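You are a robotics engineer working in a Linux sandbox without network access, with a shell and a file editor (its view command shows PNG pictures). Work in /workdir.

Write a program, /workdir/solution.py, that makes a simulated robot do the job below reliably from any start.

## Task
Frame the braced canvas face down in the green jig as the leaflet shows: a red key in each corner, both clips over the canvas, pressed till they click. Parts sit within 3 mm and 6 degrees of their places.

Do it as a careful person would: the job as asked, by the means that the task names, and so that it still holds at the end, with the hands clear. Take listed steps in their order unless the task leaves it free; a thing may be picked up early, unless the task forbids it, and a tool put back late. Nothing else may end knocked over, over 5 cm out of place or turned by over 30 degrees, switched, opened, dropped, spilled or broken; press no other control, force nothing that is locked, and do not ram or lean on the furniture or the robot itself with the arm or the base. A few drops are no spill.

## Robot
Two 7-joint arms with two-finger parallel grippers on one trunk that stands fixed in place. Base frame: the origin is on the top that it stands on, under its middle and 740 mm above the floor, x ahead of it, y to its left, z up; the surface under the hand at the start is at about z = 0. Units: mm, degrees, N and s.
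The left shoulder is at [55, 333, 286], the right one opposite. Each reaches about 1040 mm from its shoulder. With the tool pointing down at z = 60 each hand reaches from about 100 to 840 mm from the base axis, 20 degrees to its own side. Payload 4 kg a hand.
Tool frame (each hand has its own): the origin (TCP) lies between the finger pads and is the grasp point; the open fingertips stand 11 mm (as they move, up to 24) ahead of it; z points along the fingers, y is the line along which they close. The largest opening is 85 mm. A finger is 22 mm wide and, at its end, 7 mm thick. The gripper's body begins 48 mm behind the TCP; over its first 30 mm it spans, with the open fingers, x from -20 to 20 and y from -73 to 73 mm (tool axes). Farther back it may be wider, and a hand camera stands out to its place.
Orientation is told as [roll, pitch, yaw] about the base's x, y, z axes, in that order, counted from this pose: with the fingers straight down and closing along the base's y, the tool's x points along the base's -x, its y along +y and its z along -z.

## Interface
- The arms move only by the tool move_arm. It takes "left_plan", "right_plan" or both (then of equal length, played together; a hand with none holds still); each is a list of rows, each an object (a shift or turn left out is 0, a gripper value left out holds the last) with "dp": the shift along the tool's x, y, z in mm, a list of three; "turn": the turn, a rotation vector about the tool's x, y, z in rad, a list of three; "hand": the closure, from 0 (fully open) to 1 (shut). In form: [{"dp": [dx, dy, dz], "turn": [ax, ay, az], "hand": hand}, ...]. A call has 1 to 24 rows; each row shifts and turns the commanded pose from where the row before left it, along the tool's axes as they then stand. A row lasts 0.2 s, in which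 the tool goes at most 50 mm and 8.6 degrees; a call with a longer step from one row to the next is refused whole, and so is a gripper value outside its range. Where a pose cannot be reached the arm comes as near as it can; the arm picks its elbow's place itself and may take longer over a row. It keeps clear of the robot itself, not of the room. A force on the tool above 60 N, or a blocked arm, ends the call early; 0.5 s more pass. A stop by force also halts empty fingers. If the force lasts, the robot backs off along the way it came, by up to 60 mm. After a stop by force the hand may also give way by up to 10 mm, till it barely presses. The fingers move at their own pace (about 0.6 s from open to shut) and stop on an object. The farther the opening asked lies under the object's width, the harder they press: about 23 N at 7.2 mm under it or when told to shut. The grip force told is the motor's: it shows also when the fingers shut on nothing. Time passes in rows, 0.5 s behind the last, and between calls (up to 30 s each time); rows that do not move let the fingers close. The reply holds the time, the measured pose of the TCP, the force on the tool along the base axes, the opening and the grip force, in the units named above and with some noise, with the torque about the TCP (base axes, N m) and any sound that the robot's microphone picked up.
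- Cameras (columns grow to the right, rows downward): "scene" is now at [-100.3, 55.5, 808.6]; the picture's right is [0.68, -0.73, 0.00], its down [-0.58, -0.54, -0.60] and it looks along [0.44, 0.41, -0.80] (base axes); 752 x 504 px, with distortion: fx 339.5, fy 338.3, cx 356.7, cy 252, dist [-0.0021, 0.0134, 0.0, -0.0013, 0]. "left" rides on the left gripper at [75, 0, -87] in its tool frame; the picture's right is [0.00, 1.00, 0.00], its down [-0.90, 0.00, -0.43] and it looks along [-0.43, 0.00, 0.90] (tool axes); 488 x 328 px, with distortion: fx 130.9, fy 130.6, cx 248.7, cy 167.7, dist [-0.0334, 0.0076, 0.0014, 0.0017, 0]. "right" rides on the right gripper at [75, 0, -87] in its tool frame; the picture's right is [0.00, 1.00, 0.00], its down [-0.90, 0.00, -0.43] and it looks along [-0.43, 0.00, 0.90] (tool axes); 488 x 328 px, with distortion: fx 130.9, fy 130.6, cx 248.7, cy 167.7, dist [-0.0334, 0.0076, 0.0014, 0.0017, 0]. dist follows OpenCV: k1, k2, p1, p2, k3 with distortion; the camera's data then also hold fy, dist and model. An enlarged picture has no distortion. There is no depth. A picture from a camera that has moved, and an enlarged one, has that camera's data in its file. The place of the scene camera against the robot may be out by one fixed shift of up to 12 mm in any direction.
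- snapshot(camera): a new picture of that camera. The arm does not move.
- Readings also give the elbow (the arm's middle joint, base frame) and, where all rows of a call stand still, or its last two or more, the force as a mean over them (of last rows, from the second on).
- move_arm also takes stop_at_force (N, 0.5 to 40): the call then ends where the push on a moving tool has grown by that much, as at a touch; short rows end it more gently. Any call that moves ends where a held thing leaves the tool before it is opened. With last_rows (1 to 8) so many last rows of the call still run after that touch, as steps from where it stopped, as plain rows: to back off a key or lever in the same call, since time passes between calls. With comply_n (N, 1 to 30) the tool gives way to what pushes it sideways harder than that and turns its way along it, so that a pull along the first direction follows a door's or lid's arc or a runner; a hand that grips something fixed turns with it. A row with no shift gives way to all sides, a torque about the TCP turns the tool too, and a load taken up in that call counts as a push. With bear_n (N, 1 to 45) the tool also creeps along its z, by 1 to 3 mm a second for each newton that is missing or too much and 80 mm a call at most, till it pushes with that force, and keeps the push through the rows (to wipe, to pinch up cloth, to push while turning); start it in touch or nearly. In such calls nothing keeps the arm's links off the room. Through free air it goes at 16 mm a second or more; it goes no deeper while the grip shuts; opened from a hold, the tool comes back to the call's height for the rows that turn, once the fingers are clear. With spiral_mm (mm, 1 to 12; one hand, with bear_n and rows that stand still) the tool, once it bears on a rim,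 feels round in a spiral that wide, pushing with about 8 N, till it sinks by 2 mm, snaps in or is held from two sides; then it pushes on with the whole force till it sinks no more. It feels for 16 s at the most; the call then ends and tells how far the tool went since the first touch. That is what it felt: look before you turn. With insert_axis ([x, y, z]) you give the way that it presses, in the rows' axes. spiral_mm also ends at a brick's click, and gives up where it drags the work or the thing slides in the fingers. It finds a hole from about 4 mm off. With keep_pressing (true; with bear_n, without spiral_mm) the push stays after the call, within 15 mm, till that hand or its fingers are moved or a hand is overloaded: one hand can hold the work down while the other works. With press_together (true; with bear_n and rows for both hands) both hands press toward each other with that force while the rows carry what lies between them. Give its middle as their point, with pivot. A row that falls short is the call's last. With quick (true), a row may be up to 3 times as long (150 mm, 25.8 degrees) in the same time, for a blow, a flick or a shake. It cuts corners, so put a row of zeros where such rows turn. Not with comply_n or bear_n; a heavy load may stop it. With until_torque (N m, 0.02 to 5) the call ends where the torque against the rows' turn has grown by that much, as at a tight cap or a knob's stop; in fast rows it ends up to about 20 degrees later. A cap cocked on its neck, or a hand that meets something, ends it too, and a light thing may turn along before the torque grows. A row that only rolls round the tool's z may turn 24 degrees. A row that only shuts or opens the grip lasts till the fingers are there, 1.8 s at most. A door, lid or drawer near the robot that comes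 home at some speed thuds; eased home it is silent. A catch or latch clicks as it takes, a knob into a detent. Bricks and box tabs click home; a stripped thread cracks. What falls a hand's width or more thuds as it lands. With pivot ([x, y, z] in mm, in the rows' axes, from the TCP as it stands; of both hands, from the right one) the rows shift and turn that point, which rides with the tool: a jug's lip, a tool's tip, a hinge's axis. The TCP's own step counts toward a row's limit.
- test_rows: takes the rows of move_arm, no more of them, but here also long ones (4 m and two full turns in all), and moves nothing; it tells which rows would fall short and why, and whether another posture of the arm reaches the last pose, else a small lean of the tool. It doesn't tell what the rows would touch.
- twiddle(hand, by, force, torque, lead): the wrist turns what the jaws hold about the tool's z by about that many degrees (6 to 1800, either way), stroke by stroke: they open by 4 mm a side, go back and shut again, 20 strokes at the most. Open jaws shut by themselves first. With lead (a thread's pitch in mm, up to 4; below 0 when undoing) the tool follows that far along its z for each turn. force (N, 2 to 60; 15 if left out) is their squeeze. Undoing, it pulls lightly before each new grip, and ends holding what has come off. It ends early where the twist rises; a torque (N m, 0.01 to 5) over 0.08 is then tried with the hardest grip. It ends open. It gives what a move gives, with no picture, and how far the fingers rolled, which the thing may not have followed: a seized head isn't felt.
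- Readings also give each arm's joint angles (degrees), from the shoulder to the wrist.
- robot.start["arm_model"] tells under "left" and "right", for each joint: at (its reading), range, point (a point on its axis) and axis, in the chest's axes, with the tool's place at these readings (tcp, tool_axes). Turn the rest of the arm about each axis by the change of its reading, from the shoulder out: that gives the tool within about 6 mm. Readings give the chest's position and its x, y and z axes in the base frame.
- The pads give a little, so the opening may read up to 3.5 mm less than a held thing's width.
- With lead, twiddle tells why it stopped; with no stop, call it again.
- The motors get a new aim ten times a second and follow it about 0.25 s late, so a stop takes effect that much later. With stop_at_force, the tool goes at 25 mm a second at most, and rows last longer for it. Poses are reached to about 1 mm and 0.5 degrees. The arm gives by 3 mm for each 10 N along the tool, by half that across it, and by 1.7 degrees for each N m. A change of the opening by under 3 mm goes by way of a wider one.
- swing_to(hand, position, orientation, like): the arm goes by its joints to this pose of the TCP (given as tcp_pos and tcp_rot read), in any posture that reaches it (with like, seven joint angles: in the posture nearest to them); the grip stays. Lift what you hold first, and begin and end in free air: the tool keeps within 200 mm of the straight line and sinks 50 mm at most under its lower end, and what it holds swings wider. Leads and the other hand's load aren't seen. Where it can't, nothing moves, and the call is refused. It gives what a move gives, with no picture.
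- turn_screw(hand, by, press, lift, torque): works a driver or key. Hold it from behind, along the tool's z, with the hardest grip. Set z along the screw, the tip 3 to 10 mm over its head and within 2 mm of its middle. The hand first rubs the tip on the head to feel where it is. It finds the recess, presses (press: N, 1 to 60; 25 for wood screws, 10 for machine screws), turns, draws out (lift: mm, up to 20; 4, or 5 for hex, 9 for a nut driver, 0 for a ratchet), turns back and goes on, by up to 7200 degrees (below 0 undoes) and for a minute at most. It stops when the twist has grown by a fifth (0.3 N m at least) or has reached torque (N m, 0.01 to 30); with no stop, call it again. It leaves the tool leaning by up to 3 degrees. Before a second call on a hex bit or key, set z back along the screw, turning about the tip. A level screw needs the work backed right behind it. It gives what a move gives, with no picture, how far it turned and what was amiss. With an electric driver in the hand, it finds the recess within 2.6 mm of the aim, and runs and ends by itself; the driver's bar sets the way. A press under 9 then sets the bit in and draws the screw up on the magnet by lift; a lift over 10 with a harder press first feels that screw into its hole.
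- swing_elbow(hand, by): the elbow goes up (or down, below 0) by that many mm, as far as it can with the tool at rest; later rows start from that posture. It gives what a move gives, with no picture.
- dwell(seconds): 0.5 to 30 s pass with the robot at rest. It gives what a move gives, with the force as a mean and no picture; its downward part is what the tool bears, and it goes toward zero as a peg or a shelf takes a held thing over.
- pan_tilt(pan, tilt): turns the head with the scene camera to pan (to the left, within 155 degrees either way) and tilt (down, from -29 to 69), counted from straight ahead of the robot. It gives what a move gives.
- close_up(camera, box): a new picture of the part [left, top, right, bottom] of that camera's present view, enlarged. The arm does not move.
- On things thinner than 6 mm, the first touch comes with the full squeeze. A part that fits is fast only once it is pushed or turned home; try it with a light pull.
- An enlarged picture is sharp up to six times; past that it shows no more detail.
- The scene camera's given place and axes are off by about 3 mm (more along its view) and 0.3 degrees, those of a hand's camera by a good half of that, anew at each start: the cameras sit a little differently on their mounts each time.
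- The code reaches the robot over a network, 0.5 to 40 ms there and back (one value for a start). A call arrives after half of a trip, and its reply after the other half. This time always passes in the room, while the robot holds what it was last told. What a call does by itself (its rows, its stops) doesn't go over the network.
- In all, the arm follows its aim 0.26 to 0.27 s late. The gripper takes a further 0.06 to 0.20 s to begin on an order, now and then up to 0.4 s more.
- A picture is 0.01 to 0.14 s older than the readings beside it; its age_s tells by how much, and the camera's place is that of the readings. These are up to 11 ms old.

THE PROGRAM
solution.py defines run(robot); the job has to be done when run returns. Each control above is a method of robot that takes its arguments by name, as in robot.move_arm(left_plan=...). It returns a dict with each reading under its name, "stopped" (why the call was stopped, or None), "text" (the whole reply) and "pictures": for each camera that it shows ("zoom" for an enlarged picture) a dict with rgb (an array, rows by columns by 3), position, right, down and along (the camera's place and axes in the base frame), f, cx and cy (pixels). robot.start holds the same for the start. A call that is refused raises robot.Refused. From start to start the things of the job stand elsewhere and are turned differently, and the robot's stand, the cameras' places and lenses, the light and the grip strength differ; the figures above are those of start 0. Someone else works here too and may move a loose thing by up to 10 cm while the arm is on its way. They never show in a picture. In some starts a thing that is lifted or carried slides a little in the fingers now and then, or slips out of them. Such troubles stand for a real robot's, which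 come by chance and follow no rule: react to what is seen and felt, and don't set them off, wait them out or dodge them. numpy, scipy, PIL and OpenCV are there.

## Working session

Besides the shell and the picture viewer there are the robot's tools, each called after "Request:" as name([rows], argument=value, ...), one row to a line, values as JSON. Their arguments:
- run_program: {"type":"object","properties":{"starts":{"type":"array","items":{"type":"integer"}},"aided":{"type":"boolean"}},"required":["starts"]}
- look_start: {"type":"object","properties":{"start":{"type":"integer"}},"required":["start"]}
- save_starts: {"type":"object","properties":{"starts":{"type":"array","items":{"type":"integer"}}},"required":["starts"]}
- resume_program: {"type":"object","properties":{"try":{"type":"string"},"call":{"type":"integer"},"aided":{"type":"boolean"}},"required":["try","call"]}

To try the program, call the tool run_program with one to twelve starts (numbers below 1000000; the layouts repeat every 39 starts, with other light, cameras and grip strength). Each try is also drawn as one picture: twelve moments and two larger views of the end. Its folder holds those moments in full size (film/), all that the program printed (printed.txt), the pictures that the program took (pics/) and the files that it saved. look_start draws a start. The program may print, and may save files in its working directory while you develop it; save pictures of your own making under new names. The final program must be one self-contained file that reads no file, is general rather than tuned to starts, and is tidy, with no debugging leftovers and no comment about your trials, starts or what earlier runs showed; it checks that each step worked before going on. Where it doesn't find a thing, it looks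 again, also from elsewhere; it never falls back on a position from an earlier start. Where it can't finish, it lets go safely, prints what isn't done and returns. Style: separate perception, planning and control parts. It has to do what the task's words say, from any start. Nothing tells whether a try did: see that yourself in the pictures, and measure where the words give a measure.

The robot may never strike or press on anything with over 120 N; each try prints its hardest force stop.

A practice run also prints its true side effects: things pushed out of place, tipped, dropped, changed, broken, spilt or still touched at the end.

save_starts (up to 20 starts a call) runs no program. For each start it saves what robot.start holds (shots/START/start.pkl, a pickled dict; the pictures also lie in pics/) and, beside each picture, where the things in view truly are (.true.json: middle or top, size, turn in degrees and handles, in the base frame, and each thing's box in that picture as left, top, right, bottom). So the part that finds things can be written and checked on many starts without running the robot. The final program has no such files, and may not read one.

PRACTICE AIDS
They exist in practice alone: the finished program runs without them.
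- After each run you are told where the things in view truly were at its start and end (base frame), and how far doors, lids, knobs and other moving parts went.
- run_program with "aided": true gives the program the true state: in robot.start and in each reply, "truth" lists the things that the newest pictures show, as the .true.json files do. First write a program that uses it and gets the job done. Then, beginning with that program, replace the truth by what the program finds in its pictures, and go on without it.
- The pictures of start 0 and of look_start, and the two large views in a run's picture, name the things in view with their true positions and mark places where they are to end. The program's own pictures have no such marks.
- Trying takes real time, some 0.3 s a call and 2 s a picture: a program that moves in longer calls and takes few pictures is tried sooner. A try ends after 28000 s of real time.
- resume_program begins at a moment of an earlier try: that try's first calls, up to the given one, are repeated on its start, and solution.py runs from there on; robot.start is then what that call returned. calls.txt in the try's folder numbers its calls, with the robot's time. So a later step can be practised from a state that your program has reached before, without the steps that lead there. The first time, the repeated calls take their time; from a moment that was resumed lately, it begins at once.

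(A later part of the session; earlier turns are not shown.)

Request:
run_program(starts=[39,40,41,42,43,44,45,46,47,48,49,50])

```text
start 39: the program ran to its end; ended at 1 s after 7 calls; force stops 0; side effects: none; picture: runs/014_start39/film.png
truly, at the start (base frame, mm): long frame moulding middle [237.0, 597.0, 15.0], turned -11.0 degrees; butterfly key middle [481.0, 654.0, 8.0], turned 114.0 degrees; short frame moulding middle [171.0, 206.0, 11.0], turned 172.0 degrees; butterfly key middle [323.0, 882.0, 8.0], turned -179.0 degrees; long frame moulding middle [503.0, 825.0, 15.0], turned -118.0 degrees; butterfly key middle [522.0, 615.0, 8.0], turned 102.0 degrees; short frame moulding middle [312.0, 133.0, 11.0], turned 178.0 degrees; butterfly key middle [454.0, 591.0, 8.0], turned -89.0 degrees; braced canvas middle [307.0, -17.0, 8.0], turned 165.0 degrees; canvas clip middle [339.0, 763.0, 8.0], turned 146.0 degrees; canvas clip middle [128.0, 690.0, 8.0], turned 46.0 degrees; square pot rim middle [230.0, -163.0, 9.0], turned -90.0 degrees; grooved post middle [264.0, -269.0, 79.0], turned 180.0 degrees; grooved post middle [206.0, -269.0, 79.0], turned 180.0 degrees; grooved post middle [264.0, -327.0, 79.0], turned 180.0 degrees; picture frame leaflet middle [605.0, 367.0, 133.0], turned -88.0 degrees
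truly, at the end (base frame, mm): long frame moulding middle [237.0, 597.0, 15.0], turned -11.0 degrees; butterfly key middle [481.0, 654.0, 8.0], turned 114.0 degrees; short frame moulding middle [171.0, 206.0, 11.0], turned 172.0 degrees; butterfly key middle [323.0, 882.0, 8.0], turned -179.0 degrees; long frame moulding middle [503.0, 825.0, 15.0], turned -118.0 degrees; butterfly key middle [522.0, 615.0, 8.0], turned 102.0 degrees; short frame moulding middle [312.0, 133.0, 11.0], turned 178.0 degrees; butterfly key middle [454.0, 591.0, 8.0], turned -89.0 degrees; braced canvas middle [307.0, -17.0, 8.0], turned 165.0 degrees; canvas clip middle [339.0, 763.0, 8.0], turned 146.0 degrees; canvas clip middle [128.0, 690.0, 8.0], turned 46.0 degrees; square pot rim middle [230.0, -163.0, 9.0], turned -90.0 degrees; grooved post middle [264.0, -269.0, 79.0], turned 180.0 degrees; grooved post middle [206.0, -269.0, 79.0], turned 180.0 degrees; picture frame leaflet middle [605.0, 367.0, 133.0], turned -88.0 degrees; grooved post middle [264.0, -327.0, 79.0], turned 180.0 degrees

start 40: the program ran to its end; ended at 0 s after 7 calls; force stops 0; side effects: none; picture: runs/014_start40/film.png
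truly, at the start (base frame, mm): long frame moulding middle [332.0, 108.0, 15.0], turned 170.0 degrees; butterfly key middle [429.0, 322.0, 8.0], turned 14.0 degrees; short frame moulding middle [122.0, -72.0, 11.0], turned 101.0 degrees; butterfly key middle [162.0, 102.0, 8.0], turned 146.0 degrees; long frame moulding middle [316.0, 232.0, 15.0], turned 7.0 degrees; butterfly key middle [268.0, 366.0, 8.0], turned 55.0 degrees; short frame moulding middle [319.0, -301.0, 11.0], turned -39.0 degrees; butterfly key middle [158.0, 62.0, 8.0], turned -48.0 degrees; braced canvas middle [202.0, -521.0, 8.0], turned -8.0 degrees; canvas clip middle [218.0, 351.0, 8.0], turned 144.0 degrees; canvas clip middle [325.0, 404.0, 8.0], turned -76.0 degrees; picture frame leaflet middle [574.0, -93.0, 133.0], turned -90.0 degrees
truly, at the end (base frame, mm): long frame moulding middle [332.0, 108.0, 15.0], turned 170.0 degrees; butterfly key middle [429.0, 322.0, 8.0], turned 14.0 degrees; short frame moulding middle [122.0, -72.0, 11.0], turned 101.0 degrees; butterfly key middle [162.0, 102.0, 8.0], turned 146.0 degrees; long frame moulding middle [316.0, 232.0, 15.0], turned 7.0 degrees; butterfly key middle [268.0, 366.0, 8.0], turned 55.0 degrees; short frame moulding middle [319.0, -301.0, 11.0], turned -39.0 degrees; butterfly key middle [158.0, 62.0, 8.0], turned -48.0 degrees; braced canvas middle [202.0, -521.0, 8.0], turned -8.0 degrees; canvas clip middle [218.0, 351.0, 8.0], turned 144.0 degrees; canvas clip middle [325.0, 404.0, 8.0], turned -76.0 degrees; picture frame leaflet middle [574.0, -93.0, 133.0], turned -90.0 degrees

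start 41: the program ran to its end; ended at 1 s after 7 calls; force stops 0; side effects: none; picture: runs/014_start41/film.png
truly, at the start (base frame, mm): long frame moulding middle [311.0, 500.0, 15.0], turned 2.0 degrees; butterfly key middle [511.0, 729.0, 8.0], turned -85.0 degrees; short frame moulding middle [154.0, 140.0, 11.0], turned 143.0 degrees; butterfly key middle [379.0, 606.0, 8.0], turned 24.0 degrees; long frame moulding middle [106.0, 612.0, 15.0], turned 166.0 degrees; butterfly key middle [132.0, 517.0, 8.0], turned -126.0 degrees; short frame moulding middle [275.0, 16.0, 11.0], turned 180.0 degrees; butterfly key middle [320.0, 793.0, 8.0], turned 57.0 degrees; braced canvas middle [259.0, -100.0, 8.0], turned -9.0 degrees; canvas clip middle [482.0, 575.0, 8.0], turned -170.0 degrees; canvas clip middle [277.0, 654.0, 8.0], turned 62.0 degrees; picture frame leaflet middle [563.0, 298.0, 133.0], turned -93.0 degrees; square pot rim middle [230.0, -263.0, 9.0], turned -90.0 degrees
truly, at the end (base frame, mm): long frame moulding middle [311.0, 500.0, 15.0], turned 2.0 degrees; butterfly key middle [511.0, 729.0, 8.0], turned -85.0 degrees; short frame moulding middle [154.0, 140.0, 11.0], turned 143.0 degrees; butterfly key middle [379.0, 606.0, 8.0], turned 24.0 degrees; long frame moulding middle [106.0, 612.0, 15.0], turned 166.0 degrees; butterfly key middle [132.0, 517.0, 8.0], turned -126.0 degrees; short frame moulding middle [275.0, 16.0, 11.0], turned 180.0 degrees; butterfly key middle [320.0, 793.0, 8.0], turned 57.0 degrees; braced canvas middle [259.0, -100.0, 8.0], turned -9.0 degrees; canvas clip middle [482.0, 575.0, 8.0], turned -170.0 degrees; canvas clip middle [277.0, 654.0, 8.0], turned 62.0 degrees;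 picture frame leaflet middle [563.0, 298.0, 133.0], turned -93.0 degrees; square pot rim middle [230.0, -263.0, 9.0], turned -90.0 degrees

start 42: the program ran to its end; ended at 1 s after 7 calls; force stops 0; side effects: none; picture: runs/014_start42/film.png
truly, at the start (base frame, mm): long frame moulding middle [302.0, 198.0, 15.0], turned -14.0 degrees; butterfly key middle [266.0, 489.0, 8.0], turned 46.0 degrees; short frame moulding middle [380.0, -176.0, 11.0], turned -178.0 degrees; long frame moulding middle [300.0, 283.0, 15.0], turned 0.0 degrees; butterfly key middle [135.0, 87.0, 8.0], turned 164.0 degrees; short frame moulding middle [321.0, -249.0, 11.0], turned -174.0 degrees; butterfly key middle [297.0, 408.0, 8.0], turned 65.0 degrees; braced canvas middle [326.0, -420.0, 8.0], turned 9.0 degrees; canvas clip middle [135.0, 341.0, 8.0], turned -154.0 degrees; canvas clip middle [377.0, 434.0, 8.0], turned 20.0 degrees; picture frame leaflet middle [605.0, -46.0, 133.0], turned -88.0 degrees
truly, at the end (base frame, mm): long frame moulding middle [302.0, 198.0, 15.0], turned -14.0 degrees; butterfly key middle [266.0, 489.0, 8.0], turned 46.0 degrees; short frame moulding middle [380.0, -176.0, 11.0], turned -178.0 degrees; long frame moulding middle [300.0, 283.0, 15.0], turned 0.0 degrees; butterfly key middle [135.0, 87.0, 8.0], turned 164.0 degrees; short frame moulding middle [321.0, -249.0, 11.0], turned -174.0 degrees; butterfly key middle [297.0, 408.0, 8.0], turned 65.0 degrees; braced canvas middle [326.0, -420.0, 8.0], turned 9.0 degrees; canvas clip middle [135.0, 341.0, 8.0], turned -154.0 degrees; canvas clip middle [377.0, 434.0, 8.0], turned 20.0 degrees; picture frame leaflet middle [605.0, -46.0, 133.0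], turned -88.0 degrees

start 43: the program ran to its end; ended at 1 s after 7 calls; force stops 0; side effects: none; picture: runs/014_start43/film.png
truly, at the start (base frame, mm): long frame moulding middle [520.0, 351.0, 15.0], turned -65.0 degrees; butterfly key middle [474.0, 726.0, 8.0], turned -143.0 degrees; short frame moulding middle [138.0, 131.0, 11.0], turned -48.0 degrees; butterfly key middle [565.0, 477.0, 8.0], turned -41.0 degrees; long frame moulding middle [335.0, 579.0, 15.0], turned -123.0 degrees; butterfly key middle [619.0, 456.0, 8.0], turned -164.0 degrees; short frame moulding middle [155.0, 3.0, 11.0], turned 140.0 degrees; butterfly key middle [221.0, 430.0, 8.0], turned 171.0 degrees; braced canvas middle [125.0, -140.0, 8.0], turned -39.0 degrees; canvas clip middle [190.0, 336.0, 8.0], turned -42.0 degrees; canvas clip middle [722.0, 395.0, 8.0], turned -96.0 degrees; picture frame leaflet middle [558.0, 30.0, 133.0], turned -131.0 degrees
truly, at the end (base frame, mm): long frame moulding middle [520.0, 351.0, 15.0], turned -65.0 degrees; butterfly key middle [474.0, 726.0, 8.0], turned -143.0 degrees; short frame moulding middle [138.0, 131.0, 11.0], turned -48.0 degrees; butterfly key middle [565.0, 477.0, 8.0], turned -41.0 degrees; long frame moulding middle [335.0, 579.0, 15.0], turned -123.0 degrees; butterfly key middle [619.0, 456.0, 8.0], turned -164.0 degrees; short frame moulding middle [155.0, 3.0, 11.0], turned 140.0 degrees; butterfly key middle [221.0, 430.0, 8.0], turned 171.0 degrees; braced canvas middle [125.0, -140.0, 8.0], turned -39.0 degrees; canvas clip middle [190.0, 336.0, 8.0], turned -42.0 degrees; canvas clip middle [722.0, 395.0, 8.0], turned -96.0 degrees; picture frame leaflet middle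 [558.0, 30.0, 133.0], turned -131.0 degrees

start 44: the program ran to its end; ended at 0 s after 7 calls; force stops 0; side effects: none; picture: runs/014_start44/film.png
truly, at the start (base frame, mm): long frame moulding middle [365.0, 487.0, 15.0], turned 0.0 degrees; short frame moulding middle [257.0, 107.0, 11.0], turned -1.0 degrees; butterfly key middle [310.0, 808.0, 8.0], turned -139.0 degrees; long frame moulding middle [306.0, 620.0, 15.0], turned -160.0 degrees; butterfly key middle [94.0, 604.0, 8.0], turned 168.0 degrees; short frame moulding middle [203.0, 19.0, 11.0], turned -174.0 degrees; butterfly key middle [140.0, 733.0, 8.0], turned 58.0 degrees; braced canvas middle [325.0, -121.0, 8.0], turned 6.0 degrees; canvas clip middle [76.0, 440.0, 8.0], turned -31.0 degrees; canvas clip middle [191.0, 749.0, 8.0], turned 159.0 degrees; picture frame leaflet middle [560.0, 218.0, 133.0], turned -87.0 degrees; square pot rim middle [230.0, -263.0, 9.0], turned -90.0 degrees
truly, at the end (base frame, mm): long frame moulding middle [365.0, 487.0, 15.0], turned 0.0 degrees; short frame moulding middle [257.0, 107.0, 11.0], turned -1.0 degrees; butterfly key middle [310.0, 808.0, 8.0], turned -139.0 degrees; long frame moulding middle [306.0, 620.0, 15.0], turned -160.0 degrees; butterfly key middle [94.0, 604.0, 8.0], turned 168.0 degrees; short frame moulding middle [203.0, 19.0, 11.0], turned -174.0 degrees; butterfly key middle [140.0, 733.0, 8.0], turned 58.0 degrees; braced canvas middle [325.0, -121.0, 8.0], turned 6.0 degrees; canvas clip middle [76.0, 440.0, 8.0], turned -31.0 degrees; canvas clip middle [191.0, 749.0, 8.0], turned 159.0 degrees; picture frame leaflet middle [560.0, 218.0, 133.0], turned -87.0 degrees; square pot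 rim middle [230.0, -263.0, 9.0], turned -90.0 degrees

start 45: the program ran to its end; ended at 1 s after 7 calls; force stops 0; side effects: none; picture: runs/014_start45/film.png
truly, at the start (base frame, mm): long frame moulding middle [197.0, 559.0, 15.0], turned 176.0 degrees; butterfly key middle [295.0, 760.0, 8.0], turned -10.0 degrees; short frame moulding middle [177.0, 162.0, 11.0], turned 180.0 degrees; butterfly key middle [61.0, 703.0, 8.0], turned 158.0 degrees; long frame moulding middle [276.0, 677.0, 15.0], turned -16.0 degrees; butterfly key middle [48.0, 792.0, 8.0], turned -62.0 degrees; short frame moulding middle [275.0, 77.0, 11.0], turned 170.0 degrees; butterfly key middle [345.0, 796.0, 8.0], turned -134.0 degrees; braced canvas middle [265.0, -63.0, 8.0], turned -12.0 degrees; canvas clip middle [290.0, 829.0, 8.0], turned 26.0 degrees; canvas clip middle [9.0, 630.0, 8.0], turned -141.0 degrees; picture frame leaflet middle [542.0, 345.0, 133.0], turned -99.0 degrees; square pot rim middle [180.0, -213.0, 9.0], turned -90.0 degrees; grooved post middle [214.0, -319.0, 79.0], turned 180.0 degrees
truly, at the end (base frame, mm): long frame moulding middle [197.0, 559.0, 15.0], turned 176.0 degrees; butterfly key middle [295.0, 760.0, 8.0], turned -10.0 degrees; short frame moulding middle [177.0, 162.0, 11.0], turned 180.0 degrees; butterfly key middle [61.0, 703.0, 8.0], turned 158.0 degrees; long frame moulding middle [276.0, 677.0, 15.0], turned -16.0 degrees; butterfly key middle [48.0, 792.0, 8.0], turned -62.0 degrees; short frame moulding middle [275.0, 77.0, 11.0], turned 170.0 degrees; butterfly key middle [345.0, 796.0, 8.0], turned -134.0 degrees; braced canvas middle [265.0, -63.0, 8.0], turned -12.0 degrees; canvas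 clip middle [290.0, 829.0, 8.0], turned 26.0 degrees; canvas clip middle [9.0, 630.0, 8.0], turned -141.0 degrees; picture frame leaflet middle [542.0, 345.0, 133.0], turned -99.0 degrees; square pot rim middle [180.0, -213.0, 9.0], turned -90.0 degrees; grooved post middle [214.0, -319.0, 79.0], turned 180.0 degrees

start 46: the program ran to its end; ended at 0 s after 7 calls; force stops 0; side effects: none; picture: runs/014_start46/film.png
truly, at the start (base frame, mm): long frame moulding middle [266.0, 95.0, 15.0], turned 1.0 degrees; butterfly key middle [275.0, 329.0, 8.0], turned 109.0 degrees; short frame moulding middle [235.0, -294.0, 11.0], turned -177.0 degrees; butterfly key middle [89.0, 167.0, 8.0], turned -104.0 degrees; long frame moulding middle [308.0, 192.0, 15.0], turned -2.0 degrees; butterfly key middle [195.0, 268.0, 8.0], turned 89.0 degrees; short frame moulding middle [362.0, -390.0, 11.0], turned -7.0 degrees; butterfly key middle [353.0, 280.0, 8.0], turned -146.0 degrees; braced canvas middle [238.0, -517.0, 8.0], turned 4.0 degrees; canvas clip middle [12.0, 179.0, 8.0], turned -30.0 degrees; canvas clip middle [438.0, 269.0, 8.0], turned 27.0 degrees; picture frame leaflet middle [587.0, -25.0, 133.0], turned -86.0 degrees
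truly, at the end (base frame, mm): long frame moulding middle [266.0, 95.0, 15.0], turned 1.0 degrees; butterfly key middle [275.0, 329.0, 8.0], turned 109.0 degrees; short frame moulding middle [235.0, -294.0, 11.0], turned -177.0 degrees; butterfly key middle [89.0, 167.0, 8.0], turned -104.0 degrees; long frame moulding middle [308.0, 192.0, 15.0], turned -2.0 degrees; butterfly key middle [195.0, 268.0, 8.0], turned 89.0 degrees; short frame moulding middle [362.0, -390.0, 11.0], turned -7.0 degrees; butterfly key middle [353.0, 280.0, 8.0], turned -146.0 degrees; braced canvas middle [238.0, -517.0, 8.0], turned 4.0 degrees; canvas clip middle [12.0, 179.0, 8.0], turned -30.0 degrees; canvas clip middle [438.0, 269.0, 8.0], turned 27.0 degrees; picture frame leaflet middle [587.0, -25.0, 133.0], turned -86.0 degrees

start 47: the program ran to its end; ended at 1 s after 7 calls; force stops 0; side effects: none; picture: runs/014_start47/film.png
truly, at the start (base frame, mm): long frame moulding middle [300.0, 105.0, 15.0], turned 0.0 degrees; butterfly key middle [433.0, 236.0, 8.0], turned 127.0 degrees; short frame moulding middle [277.0, -293.0, 11.0], turned -173.0 degrees; butterfly key middle [442.0, 339.0, 8.0], turned 159.0 degrees; long frame moulding middle [240.0, 209.0, 15.0], turned 0.0 degrees; butterfly key middle [129.0, 281.0, 8.0], turned 30.0 degrees; short frame moulding middle [372.0, -386.0, 11.0], turned 180.0 degrees; butterfly key middle [319.0, 55.0, 8.0], turned 176.0 degrees; braced canvas middle [218.0, -523.0, 8.0], turned -1.0 degrees; canvas clip middle [224.0, 352.0, 8.0], turned 0.0 degrees; canvas clip middle [286.0, 361.0, 8.0], turned 6.0 degrees; picture frame leaflet middle [572.0, -49.0, 133.0], turned -94.0 degrees
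truly, at the end (base frame, mm): long frame moulding middle [300.0, 105.0, 15.0], turned 0.0 degrees; butterfly key middle [433.0, 236.0, 8.0], turned 127.0 degrees; short frame moulding middle [277.0, -293.0, 11.0], turned -173.0 degrees; butterfly key middle [442.0, 339.0, 8.0], turned 159.0 degrees; long frame moulding middle [240.0, 209.0, 15.0], turned 0.0 degrees; butterfly key middle [129.0, 281.0, 8.0], turned 30.0 degrees; short frame moulding middle [372.0, -386.0, 11.0], turned 180.0 degrees; butterfly key middle [319.0, 55.0, 8.0], turned 176.0 degrees; braced canvas middle [218.0, -523.0, 8.0], turned -1.0 degrees; canvas clip middle [224.0, 352.0, 8.0], turned 0.0 degrees; canvas clip middle [286.0, 361.0, 8.0], turned 6.0 degrees; picture frame leaflet middle [572.0, -49.0, 133.0], turned -94.0 degrees

start 48: the program ran to its end; ended at 1 s after 7 calls; force stops 0; side effects: none; picture: runs/014_start48/film.png
truly, at the start (base frame, mm): long frame moulding middle [194.0, 81.0, 15.0], turned 7.0 degrees; butterfly key middle [404.0, 71.0, 8.0], turned 176.0 degrees; short frame moulding middle [306.0, -280.0, 11.0], turned -4.0 degrees; butterfly key middle [94.0, 181.0, 8.0], turned 6.0 degrees; long frame moulding middle [282.0, 167.0, 15.0], turned -1.0 degrees; butterfly key middle [455.0, 253.0, 8.0], turned 57.0 degrees; short frame moulding middle [266.0, -382.0, 11.0], turned -180.0 degrees; butterfly key middle [415.0, 309.0, 8.0], turned 83.0 degrees; braced canvas middle [293.0, -506.0, 8.0], turned 173.0 degrees; canvas clip middle [-9.0, 137.0, 8.0], turned 88.0 degrees; canvas clip middle [241.0, 268.0, 8.0], turned -54.0 degrees; picture frame leaflet middle [565.0, -26.0, 133.0], turned -89.0 degrees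; square pot rim middle [230.0, -663.0, 9.0], turned -90.0 degrees; grooved post middle [264.0, -769.0, 79.0], turned 180.0 degrees; grooved post middle [206.0, -769.0, 79.0], turned 180.0 degrees
truly, at the end (base frame, mm): long frame moulding middle [194.0, 81.0, 15.0], turned 7.0 degrees; butterfly key middle [404.0, 71.0, 8.0], turned 176.0 degrees; short frame moulding middle [306.0, -280.0, 11.0], turned -4.0 degrees; butterfly key middle [94.0, 181.0, 8.0], turned 6.0 degrees; long frame moulding middle [282.0, 167.0, 15.0], turned -1.0 degrees; butterfly key middle [455.0, 253.0, 8.0], turned 57.0 degrees; short frame moulding middle [266.0, -382.0, 11.0], turned -180.0 degrees; butterfly key middle [415.0, 309.0, 8.0], turned 83.0 degrees; braced canvas middle [293.0, -506.0, 8.0], turned 173.0 degrees; canvas clip middle [-9.0, 137.0, 8.0], turned 88.0 degrees; canvas clip middle [241.0, 268.0, 8.0], turned -54.0 degrees; picture frame leaflet middle [565.0, -26.0, 133.0], turned -89.0 degrees; square pot rim middle [230.0, -663.0, 9.0], turned -90.0 degrees; grooved post middle [264.0, -769.0, 79.0], turned 180.0 degrees; grooved post middle [206.0, -769.0, 79.0], turned 180.0 degrees

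start 49: the program ran to its end; ended at 1 s after 7 calls; force stops 0; side effects: none; picture: runs/014_start49/film.png
truly, at the start (base frame, mm): long frame moulding middle [302.0, 276.0, 15.0], turned 1.0 degrees; butterfly key middle [289.0, 159.0, 8.0], turned -154.0 degrees; short frame moulding middle [178.0, -218.0, 11.0], turned 177.0 degrees; butterfly key middle [345.0, 355.0, 8.0], turned 171.0 degrees; long frame moulding middle [340.0, 528.0, 15.0], turned -167.0 degrees; butterfly key middle [177.0, 184.0, 8.0], turned -161.0 degrees; short frame moulding middle [245.0, -293.0, 11.0], turned -176.0 degrees; butterfly key middle [495.0, 332.0, 8.0], turned -64.0 degrees; braced canvas middle [255.0, -408.0, 8.0], turned -176.0 degrees; canvas clip middle [226.0, 349.0, 8.0], turned 170.0 degrees; canvas clip middle [281.0, 365.0, 8.0], turned 15.0 degrees; picture frame leaflet middle [585.0, 46.0, 133.0], turned -101.0 degrees
truly, at the end (base frame, mm): long frame moulding middle [302.0, 276.0, 15.0], turned 1.0 degrees; butterfly key middle [289.0, 159.0, 8.0], turned -154.0 degrees; short frame moulding middle [178.0, -218.0, 11.0], turned 177.0 degrees; butterfly key middle [345.0, 355.0, 8.0], turned 171.0 degrees; long frame moulding middle [340.0, 528.0, 15.0], turned -167.0 degrees; butterfly key middle [177.0, 184.0, 8.0], turned -161.0 degrees; short frame moulding middle [245.0, -293.0, 11.0], turned -176.0 degrees; butterfly key middle [495.0, 332.0, 8.0], turned -64.0 degrees; braced canvas middle [255.0, -408.0, 8.0], turned -176.0 degrees; canvas clip middle [226.0, 349.0, 8.0], turned 170.0 degrees; canvas clip middle [281.0, 365.0, 8.0], turned 15.0 degrees; picture frame leaflet middle [585.0, 46.0, 133.0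], turned -101.0 degrees

start 50: the program ran to its end; ended at 1 s after 7 calls; force stops 0; side effects: none; picture: runs/014_start50/film.png
truly, at the start (base frame, mm): long frame moulding middle [301.0, 105.0, 15.0], turned 173.0 degrees; butterfly key middle [214.0, 377.0, 8.0], turned -57.0 degrees; short frame moulding middle [267.0, -277.0, 11.0], turned 179.0 degrees; butterfly key middle [96.0, 128.0, 8.0], turned 114.0 degrees; long frame moulding middle [324.0, 231.0, 15.0], turned -12.0 degrees; butterfly key middle [440.0, -10.0, 8.0], turned -115.0 degrees; short frame moulding middle [265.0, -345.0, 11.0], turned -180.0 degrees; butterfly key middle [352.0, 329.0, 8.0], turned 131.0 degrees; braced canvas middle [324.0, -510.0, 8.0], turned 173.0 degrees; canvas clip middle [259.0, 434.0, 8.0], turned -72.0 degrees; canvas clip middle [161.0, 343.0, 8.0], turned 135.0 degrees; picture frame leaflet middle [579.0, 5.0, 133.0], turned -95.0 degrees
truly, at the end (base frame, mm): long frame moulding middle [301.0, 105.0, 15.0], turned 173.0 degrees; butterfly key middle [214.0, 377.0, 8.0], turned -57.0 degrees; short frame moulding middle [267.0, -277.0, 11.0], turned 179.0 degrees; butterfly key middle [96.0, 128.0, 8.0], turned 114.0 degrees; long frame moulding middle [324.0, 231.0, 15.0], turned -12.0 degrees; butterfly key middle [440.0, -10.0, 8.0], turned -115.0 degrees; short frame moulding middle [265.0, -345.0, 11.0], turned -180.0 degrees; butterfly key middle [352.0, 329.0, 8.0], turned 131.0 degrees; braced canvas middle [324.0, -510.0, 8.0], turned 173.0 degrees; canvas clip middle [259.0, 434.0, 8.0], turned -72.0 degrees; canvas clip middle [161.0, 343.0, 8.0], turned 135.0 degrees; picture frame leaflet middle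 [579.0, 5.0, 133.0], turned -95.0 degrees
```

```bash
ls /workdir/runs
```

```text
002_start1
003_start1
004_start1
005_start1
006_start3
007_start3
008_start3
009_start3
010_start3
011_start3
012_start3
013_start13
014_start39
014_start40
014_start41
014_start42
014_start43
014_start44
014_start45
014_start46
014_start47
014_start48
014_start49
014_start50
```

```bash
cd /workdir; ls; ls src tools runs; wc -l src/*.py
```

```text
pics
runs
shots
solution.py
src
start0
tools
view
runs:
002_start1
003_start1
004_start1
005_start1
006_start3
007_start3
008_start3
009_start3
010_start3
011_start3
012_start3
013_start13
014_start39
014_start40
014_start41
014_start42
014_start43
014_start44
014_start45
014_start46
014_start47
014_start48
014_start49
014_start50

src:
00_head.py
10_models.py
20_fit.py
30_search.py
35_world.py
50_kinematics.py
70_control.py

tools:
base.py
dev.py
ex1.py
ex2.py
jigs.pkl
kin.py
logmont.py
mech.py
mech_run.py
mont.py
vis.py
  229 src/00_head.py
  191 src/10_models.py
  270 src/20_fit.py
   84 src/30_search.py
   81 src/35_world.py
  133 src/50_kinematics.py
  190 src/70_control.py
 1178 total
```

```bash
cd /workdir; cat src/00_head.py src/10_models.py
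```

```text
"""Frames the braced canvas in the green jig, in the order of the leaflet.

Layout of this file: geometry, part models, perception, planning, control, the job.
Lengths are in mm and angles in radians; a pose is a 4 x 4 matrix.
"""
import itertools
import re
from dataclasses import dataclass
from functools import cached_property, lru_cache

import cv2
import numpy as np
from scipy import fft, ndimage
from scipy.spatial import ConvexHull
from scipy.spatial.distance import cdist
from scipy.spatial.transform import Rotation

DEG = np.pi / 180
UP = np.array([0.0, 0.0, 1.0])


class Trouble(Exception):
    """A step did not work out; the message tells why."""


# ======================================================================================
# Geometry
# ======================================================================================

def rigid(shift=(0, 0, 0), turn=(0, 0, 0)):
    """The pose with this shift and this rotation vector."""
    pose = np.eye(4)
    pose[:3, :3] = Rotation.from_rotvec(turn).as_matrix()
    pose[:3, 3] = shift
    return pose


def flat(x, y, z=0.0, yaw=0.0):
    """A level pose."""
    return rigid((x, y, z), (0, 0, yaw))


def shifted(pose, by):
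    """The pose moved along the base axes."""
    return rigid(by) @ pose


def inverse(pose):
    return np.linalg.inv(pose)


def apply(pose, points):
    return np.asarray(points, float) @ pose[:3, :3].T + pose[:3, 3]


def place_of(pose):
    return pose[:3, 3]


def yaw_of(pose):
    return np.arctan2(pose[1, 0], pose[0, 0])


def turn_of(pose):
    return Rotation.from_matrix(pose[:3, :3]).as_rotvec()


def levelled(pose, z):
    return flat(pose[0, 3], pose[1, 3], z, yaw_of(pose))


def gap_between(a, b):
    """Distance and angle between two poses."""
    return norm(place_of(a) - place_of(b)), norm(turn_of(inverse(a) @ b))


def norm(vectors):
    return np.linalg.norm(vectors, axis=-1)


def unit(vectors):
    return vectors / np.maximum(norm(vectors), 1e-9)[..., None]


def wrap(angle):
    return (angle + np.pi) % (2 * np.pi) - np.pi


def at_height(outline, z):
    return np.c_[outline, np.full(len(outline), float(z))]


def rectangle(x0, x1, y0, y1):
    x0, x1 = sorted((x0, x1))
    y0, y1 = sorted((y0, y1))
    return np.array([(x0, y0), (x1, y0), (x1, y1), (x0, y1)], float)


def circle(radius, x=0.0, y=0.0, corners=24):
    angles = np.arange(corners) * 2 * np.pi / corners
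    return np.c_[x + radius * np.cos(angles), y + radius * np.sin(angles)]


def inset(outline, by):
    """An anticlockwise outline with each side moved inward."""
    along = unit(np.roll(outline, -1, 0) - outline)
    inward = np.c_[-along[:, 1], along[:, 0]]
    before = np.roll(inward, 1, 0)
    return outline + by * (inward + before) / (1 + (inward * before).sum(1))[:, None]


def prism(outline, z0, z1):
    return np.vstack([at_height(outline, z0), at_height(outline, z1)])


class Solid:
    """A convex body, kept as the planes that bound it."""

    def __init__(self, corners, planes=None):
        self.corners = np.asarray(corners, float)
        if planes is None:
            planes = np.unique(ConvexHull(self.corners).equations.round(5), axis=0)
        self.planes = planes

    def moved(self, pose):
        return Solid(apply(pose, self.corners), self.planes @ inverse(pose))

    def grown(self, by):
        return Solid(self.corners, self.planes - [0, 0, 0, by])

    def points(self, spacing):
        """Points on the lines between the corners."""
        points = np.vstack([np.linspace(a, b, int(norm(b - a) / spacing) + 2)
                            for a, b in itertools.combinations(self.corners, 2)])
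        _, kept = np.unique(np.round(points / spacing), axis=0, return_index=True)
        return np.vstack([self.corners, points[kept]])

    def distance(self, points):
        """A lower bound of the distance to the points; below 0 inside."""
        return (points @ self.planes[:, :3].T + self.planes[:, 3]).max(-1)

    def hides(self, points, eye):
        """Whether the body stands between each point and the eye."""
        start = points @ self.planes[:, :3].T + self.planes[:, 3]
        rate = (self.planes[:, :3] @ eye + self.planes[:, 3]) - start
        rate = np.where(np.abs(rate) < 1e-9, 1e-9, rate)
        crossing = -start / rate
        enter = np.where(rate < 0, crossing, 0).max(1)
        leave = np.where(rate > 0, crossing, 1).min(1)
        return np.maximum(enter, 0) < np.minimum(leave, 1)


class Balls:
    """A body made of balls."""

    def __init__(self, centres, radii):
        self.centres = np.asarray(centres, float)
        self.radii = np.broadcast_to(radii, len(self.centres))

    @classmethod
    def along(cls, start, end, radius):
        count = int(2 * norm(np.subtract(end, start)) / radius) + 2
        return cls(np.linspace(start, end, count), radius)

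    @classmethod
    def joined(cls, bodies):
        return cls(np.vstack([body.centres for body in bodies]), np.hstack([body.radii for body in bodies]))

    def distance(self, points):
        return (cdist(points.reshape(-1, 3), self.centres) - self.radii).min(1).reshape(points.shape[:-1])

    def hides(self, points, eye):
        rays, centres = points - eye, self.centres - eye
        length = norm(rays)[:, None]
        ahead = (rays / length) @ centres.T
        nearest = ahead.clip(0, length)
        return np.any((centres ** 2).sum(1) - 2 * nearest * ahead + nearest ** 2 < self.radii ** 2, 1)


class Shape:
    """What a camera sees of a thing (edges) and what it takes up (solids)."""

    def __init__(self, cue, period=2 * np.pi):
        self.cue = cue                      # the colour measure in which its edges show
        self.period = period                # the turn about z after which it looks the same
        self.details = []                   # (point, radius): the places worth a close look
        self.plan = []                      # (outline, height): what it is sought by from above
        self.edges = np.zeros((0, 4, 3))    # two ends and the normals of the two faces
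        self.sharp = np.zeros(0, bool)      # shows also where it is no part of the silhouette
        self.solids = []

    def add_edges(self, a, b, normal_a, normal_b, sharp):
        rows = np.stack(np.broadcast_arrays(a, b, normal_a, normal_b), 1)
        self.edges = np.concatenate([self.edges, rows])
        self.sharp = np.r_[self.sharp, np.full(len(rows), sharp)]

    def add_mark(self, outline, z, closed=True):
        """An outline on a face that looks up."""
        ring = at_height(outline, z)
        ends = (ring, np.roll(ring, -1, 0)) if closed else (ring[:-1], ring[1:])
        self.add_edges(*ends, UP, UP, True)

    def add_tower(self, levels, sharp=(), convex=True):
        """A body through (outline, height) levels, from the bottom up."""
        rings = [at_height(outline, z) for outline, z in levels]
        sides = [unit(np.cross(np.roll(low, -1, 0) - low, high - low))
                 for low, high in zip(rings, rings[1:])]
        faces = [-UP] + sides + [UP]
        for i, ring in enumerate(rings):
            self.add_edges(ring, np.roll(ring, -1, 0), faces[i], faces[i + 1], i in sharp)
        for low, high, side in zip(rings, rings[1:], sides):
            self.add_edges(low, high, np.roll(side, 1, 0), side, False)
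        if convex:
            self.solids.append(Solid(np.vstack(rings)))

    @cached_property
    def radius(self):
        return norm(self.corners_at(np.eye(4))[:, :2]).max()

    @cached_property
    def skin(self):
        """Points all over the shape, no more than a few mm apart."""
        return np.vstack([solid.points(self.radius / 10 + 2) for solid in self.solids])

    def solids_at(self, pose):
        return [solid.moved(pose) for solid in self.solids]

    def corners_at(self, pose):
        return apply(pose, np.vstack([solid.corners for solid in self.solids]))


# ======================================================================================
# Part models. Each part's origin is on its underside, with z up as it lies in the frame.
# ======================================================================================

BOARD_HALF = (147.4, 121.5)     # the jig's board; x runs along the long mouldings
BOARD_TOP = 12.0
NEST_HALF = (124.9, 99.7)       # the inner faces of its corner blocks
BLOCK_WIDTH, BLOCK_REACH, BLOCK_HEIGHT = 14.0, 40.0, 12.7
BLOCK_BEVEL = (2.0, 3.6)        # inward, downward
SCREW_X, SCREW_RADIUS = 139.0, 4.0

FRAME_HALF = (123.9, 98.5)      # half the lengths of the long and the short mouldings
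MOULDING_WIDTH, MOULDING_HEIGHT = 34.0, 22.0
FRAME_TOP = BOARD_TOP + MOULDING_HEIGHT
LIP_WIDTH, LIP_HEIGHT = 7.0, 6.5
POCKET_ALONG = 24.0             # from the tip of a mitre to the middle of its pocket
POCKET = (11.2, 7.0, 4.0)       # reach from the mitre, half width there, half width at the mitre
POCKET_DEPTH = 15.5
PIN_Y, PIN_RADIUS, PIN_HEIGHT = 3.0, 2.5, 7.0

KEY = (11.0, 6.4, 3.5)          # half length, half width at the ends, half width at the waist
KEY_HEIGHT = 15.0
KEY_FOOT, KEY_HEAD = (1.5, 2.6), (1.0, 2.7)     # bevels: inward, along the height

CANVAS_HALF, CANVAS_HEIGHT = (88.9, 63.5), 14.8
CANVAS_BAR, BRACE_WIDTH, CLOTH = 20.0, 17.8, 1.0

CLIP_RADIUS, CLIP_HEIGHT = 8.0, 16.0
TONGUE = (31.0, 6.0, 2.3)       # reach along y, half width, thickness

LEAFLET = (210.0, 145.0, 265.0, 193.0)      # half width, lean of the top edge, height, depth

QUADRANTS = ((1, 1), (-1, 1), (-1, -1), (1, -1))


def jig_shape():
    shape = Shape("green", np.pi)
    (bx, by), (nx, ny) = BOARD_HALF, NEST_HALF
    board = rectangle(-bx, bx, -by, by)
    shape.add_tower([(board, 0), (board, BOARD_TOP)])
    shape.plan = [(board, BOARD_TOP)]
    shape.details = [((sx * nx, sy * ny, BOARD_TOP), 48) for sx, sy in QUADRANTS]
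    top = BOARD_TOP + BLOCK_HEIGHT
    for sx, sy in QUADRANTS:
        across = rectangle(sx * nx, sx * (nx + BLOCK_WIDTH),
                           sy * (ny - BLOCK_REACH), sy * (ny + BLOCK_WIDTH))
        along = rectangle(sx * (nx - BLOCK_REACH), sx * nx, sy * ny, sy * (ny + BLOCK_WIDTH))
        for block in (across, along):
            shape.add_tower([(block, BOARD_TOP), (block, top - BLOCK_BEVEL[1]),
                             (inset(block, BLOCK_BEVEL[0]), top)])
    for x in (-SCREW_X, SCREW_X):
        shape.add_mark(circle(SCREW_RADIUS, x, corners=16), BOARD_TOP + 0.3)
    return shape


def mitred(half_length, width):
    """Outline of a moulding whose outer face is at y = -MOULDING_WIDTH / 2."""
    y = -MOULDING_WIDTH / 2
    return np.array([(-half_length, y), (half_length, y),
                     (half_length - width, y + width), (width - half_length, y + width)])


def moulding_shape(half_length, with_pin):
    shape = Shape("any")
    body = mitred(half_length, MOULDING_WIDTH)
    foot = mitred(half_length, MOULDING_WIDTH + LIP_WIDTH)
    reach, wide, narrow = POCKET
    along, inward = np.array([-1, 1]) / 2 ** 0.5, np.array([-1, -1]) / 2 ** 0.5
    pocket = np.array([body[1] + (POCKET_ALONG + a) * along + b * inward
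                       for a, b in ((-narrow, 0), (-wide, reach), (wide, reach), (narrow, 0))])
    end = np.vstack([body[1], pocket, body[2]])
    top = np.vstack([end, end[::-1] * [-1, 1]])
    shape.add_mark(top, MOULDING_HEIGHT)
    shape.plan = [(top, MOULDING_HEIGHT)]
    shape.details = [((s * (half_length - 24), 0, MOULDING_HEIGHT), 38) for s in (-1, 1)]
    shape.solids += [Solid(prism(body, 0, MOULDING_HEIGHT)), Solid(prism(foot, 0, LIP_HEIGHT))]
    if with_pin:
        pin = circle(PIN_RADIUS, 0, PIN_Y, corners=8)
        shape.solids.append(Solid(prism(pin, MOULDING_HEIGHT, MOULDING_HEIGHT + PIN_HEIGHT)))
    return shape


def key_shape():
    shape = Shape("red", np.pi)
    a, b, c = KEY
    bow = np.array([(a, -b), (a, b), (0, c), (-a, b), (-a, -b), (0, -c)])
    levels = [(inset(bow, KEY_FOOT[0]), 0), (bow, KEY_FOOT[1]),
              (bow, KEY_HEIGHT - KEY_HEAD[1]), (inset(bow, KEY_HEAD[0]), KEY_HEIGHT)]
    shape.add_tower(levels, convex=False)
    shape.plan = [(bow, KEY_HEIGHT / 2)]
    shape.details = [((0, 0, KEY_HEIGHT), 26)]
    for wing in ([0, 1, 2, 5], [2, 3, 4, 5]):
        shape.solids.append(Solid(np.vstack([at_height(o[wing], z) for o, z in levels])))
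    return shape


def canvas_shape():
    shape = Shape("any", np.pi)
    (cx, cy), bar, brace = CANVAS_HALF, CANVAS_BAR, BRACE_WIDTH / 2
    outer, inner = rectangle(-cx, cx, -cy, cy), rectangle(bar - cx, cx - bar, bar - cy, cy - bar)
    shape.plan = [(outline, CANVAS_HEIGHT) for outline in
                  (outer, inner, rectangle(-brace, brace, bar - cy, cy - bar))]
    shape.details = [((sx * (cx - bar), sy * (cy - bar), CANVAS_HEIGHT), 45) for sx, sy in QUADRANTS]
    shape.add_mark(outer, CANVAS_HEIGHT)
    shape.add_mark(inner, CANVAS_HEIGHT)
    shape.solids.append(Solid(prism(outer, 0, CLOTH)))
    shape.solids.append(Solid(prism(rectangle(-brace, brace, -cy, cy), 0, CANVAS_HEIGHT)))
    for s in (-1, 1):
        shape.add_mark(np.array([(s * brace, bar - cy), (s * brace, cy - bar)]), CANVAS_HEIGHT, False)
        for outline in (rectangle(s * cx, s * (cx - bar), -cy, cy),
                        rectangle(-cx, cx, s * cy, s * (cy - bar))):
            shape.solids.append(Solid(prism(outline, 0, CANVAS_HEIGHT)))
    return shape


def clip_shape():
    shape = Shape("dark")
    knob = circle(CLIP_RADIUS, corners=32)
    shape.add_tower([(knob, 0), (knob, CLIP_HEIGHT - 0.7), (inset(knob, 0.7), CLIP_HEIGHT)])
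    reach, half, thickness = TONGUE
    tongue = rectangle(-half, half, 4, reach)
    shape.add_tower([(tongue, 0), (tongue, thickness)])
    shape.plan = [(knob, CLIP_HEIGHT), (rectangle(-half, half, CLIP_RADIUS, reach), thickness)]
    shape.details = [((0, 10, 5), 32)]
    return shape


def leaflet_shape():
    """A board that leans back, away from its foot edge along x, with a prop behind it."""
    shape = Shape("any")
    half, lean, height, depth = LEAFLET
    face = np.array([(-half, 0, 0), (half, 0, 0), (half, lean, height), (-half, lean, height)])
    normal = unit(np.array([0, -height, lean]))
    shape.add_edges(face, np.roll(face, -1, 0), normal, normal, True)
    shape.solids.append(Solid(np.vstack([face, (-half, depth, 0), (half, depth, 0)])))
    return shape


JIG, STANDING_LEAFLET = jig_shape(), leaflet_shape()
SHAPES = {"long moulding": moulding_shape(FRAME_HALF[0], True),
          "short moulding": moulding_shape(FRAME_HALF[1], False),
          "key": key_shape(), "canvas": canvas_shape(), "clip": clip_shape()}


def frame_places():
    """For each kind of part, in the order of the leaflet, its places in the jig."""
    x, y = np.subtract(FRAME_HALF, MOULDING_WIDTH / 2)
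    key_x, key_y = np.subtract(FRAME_HALF, POCKET_ALONG / 2 ** 0.5)
    long_ones = [flat(0, -y, BOARD_TOP), flat(0, y, BOARD_TOP, np.pi)]
    return {"long moulding": long_ones,
            "short moulding": [flat(s * x, 0, BOARD_TOP, s * np.pi / 2) for s in (-1, 1)],
            "key": [flat(sx * key_x, sy * key_y, FRAME_TOP - POCKET_DEPTH, -sx * sy * np.pi / 4)
                    for sx, sy in QUADRANTS],
            "canvas": [flat(0, 0, BOARD_TOP + LIP_HEIGHT)],
            "clip": [pose @ flat(0, PIN_Y, MOULDING_HEIGHT) for pose in long_ones]}


PLACES = frame_places()
CARRIERS = {"key": 2, "canvas": 4, "clip": 1}       # on how many mouldings a part rests

# The gripper, in the tool frame.
FULL_OPENING = 85.3
PAD_HALF_WIDTH, PAD_THICKNESS, PAD_LENGTH = 11.0, 7.0, 38.0


def fingertip(opening):
    """How far the fingertips stand ahead of the TCP; they ride on a parallel linkage."""
    return np.sqrt(57.15 ** 2 - (opening / 2 - 4.9) ** 2) - 32.9


@lru_cache(maxsize=None)
def gripper_solids(opening):
    """The body, the palm, and each finger's pad, back and links."""
    tip, inner = fingertip(opening), opening / 2
    solids = [Solid(prism(rectangle(-38, 38, -43, 43), -142, -62)),
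              Solid(prism(rectangle(-20, 20, -30, 30), -62, -48))]
    for s in (-1, 1):
        def slice_at(z, half, y0, y1):
            return at_height(rectangle(-half, half, s * y0, s * y1), z)
        root = tip - PAD_LENGTH
        solids += [
            Solid(np.vstack([slice_at(z, PAD_HALF_WIDTH, inner, inner + PAD_THICKNESS)
                             for z in (root, tip)])),
            Solid(np.vstack([slice_at(z, 8, inner + 2, inner + 15) for z in (root, tip - 7)])),
            Solid(np.vstack([slice_at(root + 4, 19, inner, inner + 18),
                             slice_at(root - 18, 19, max(inner - 18, 0), inner + 34),
                             slice_at(-62, 19, 0, 66 + opening / 12),
                             slice_at(-85, 19, 0, 66 + opening / 12)]))]
    return solids
```

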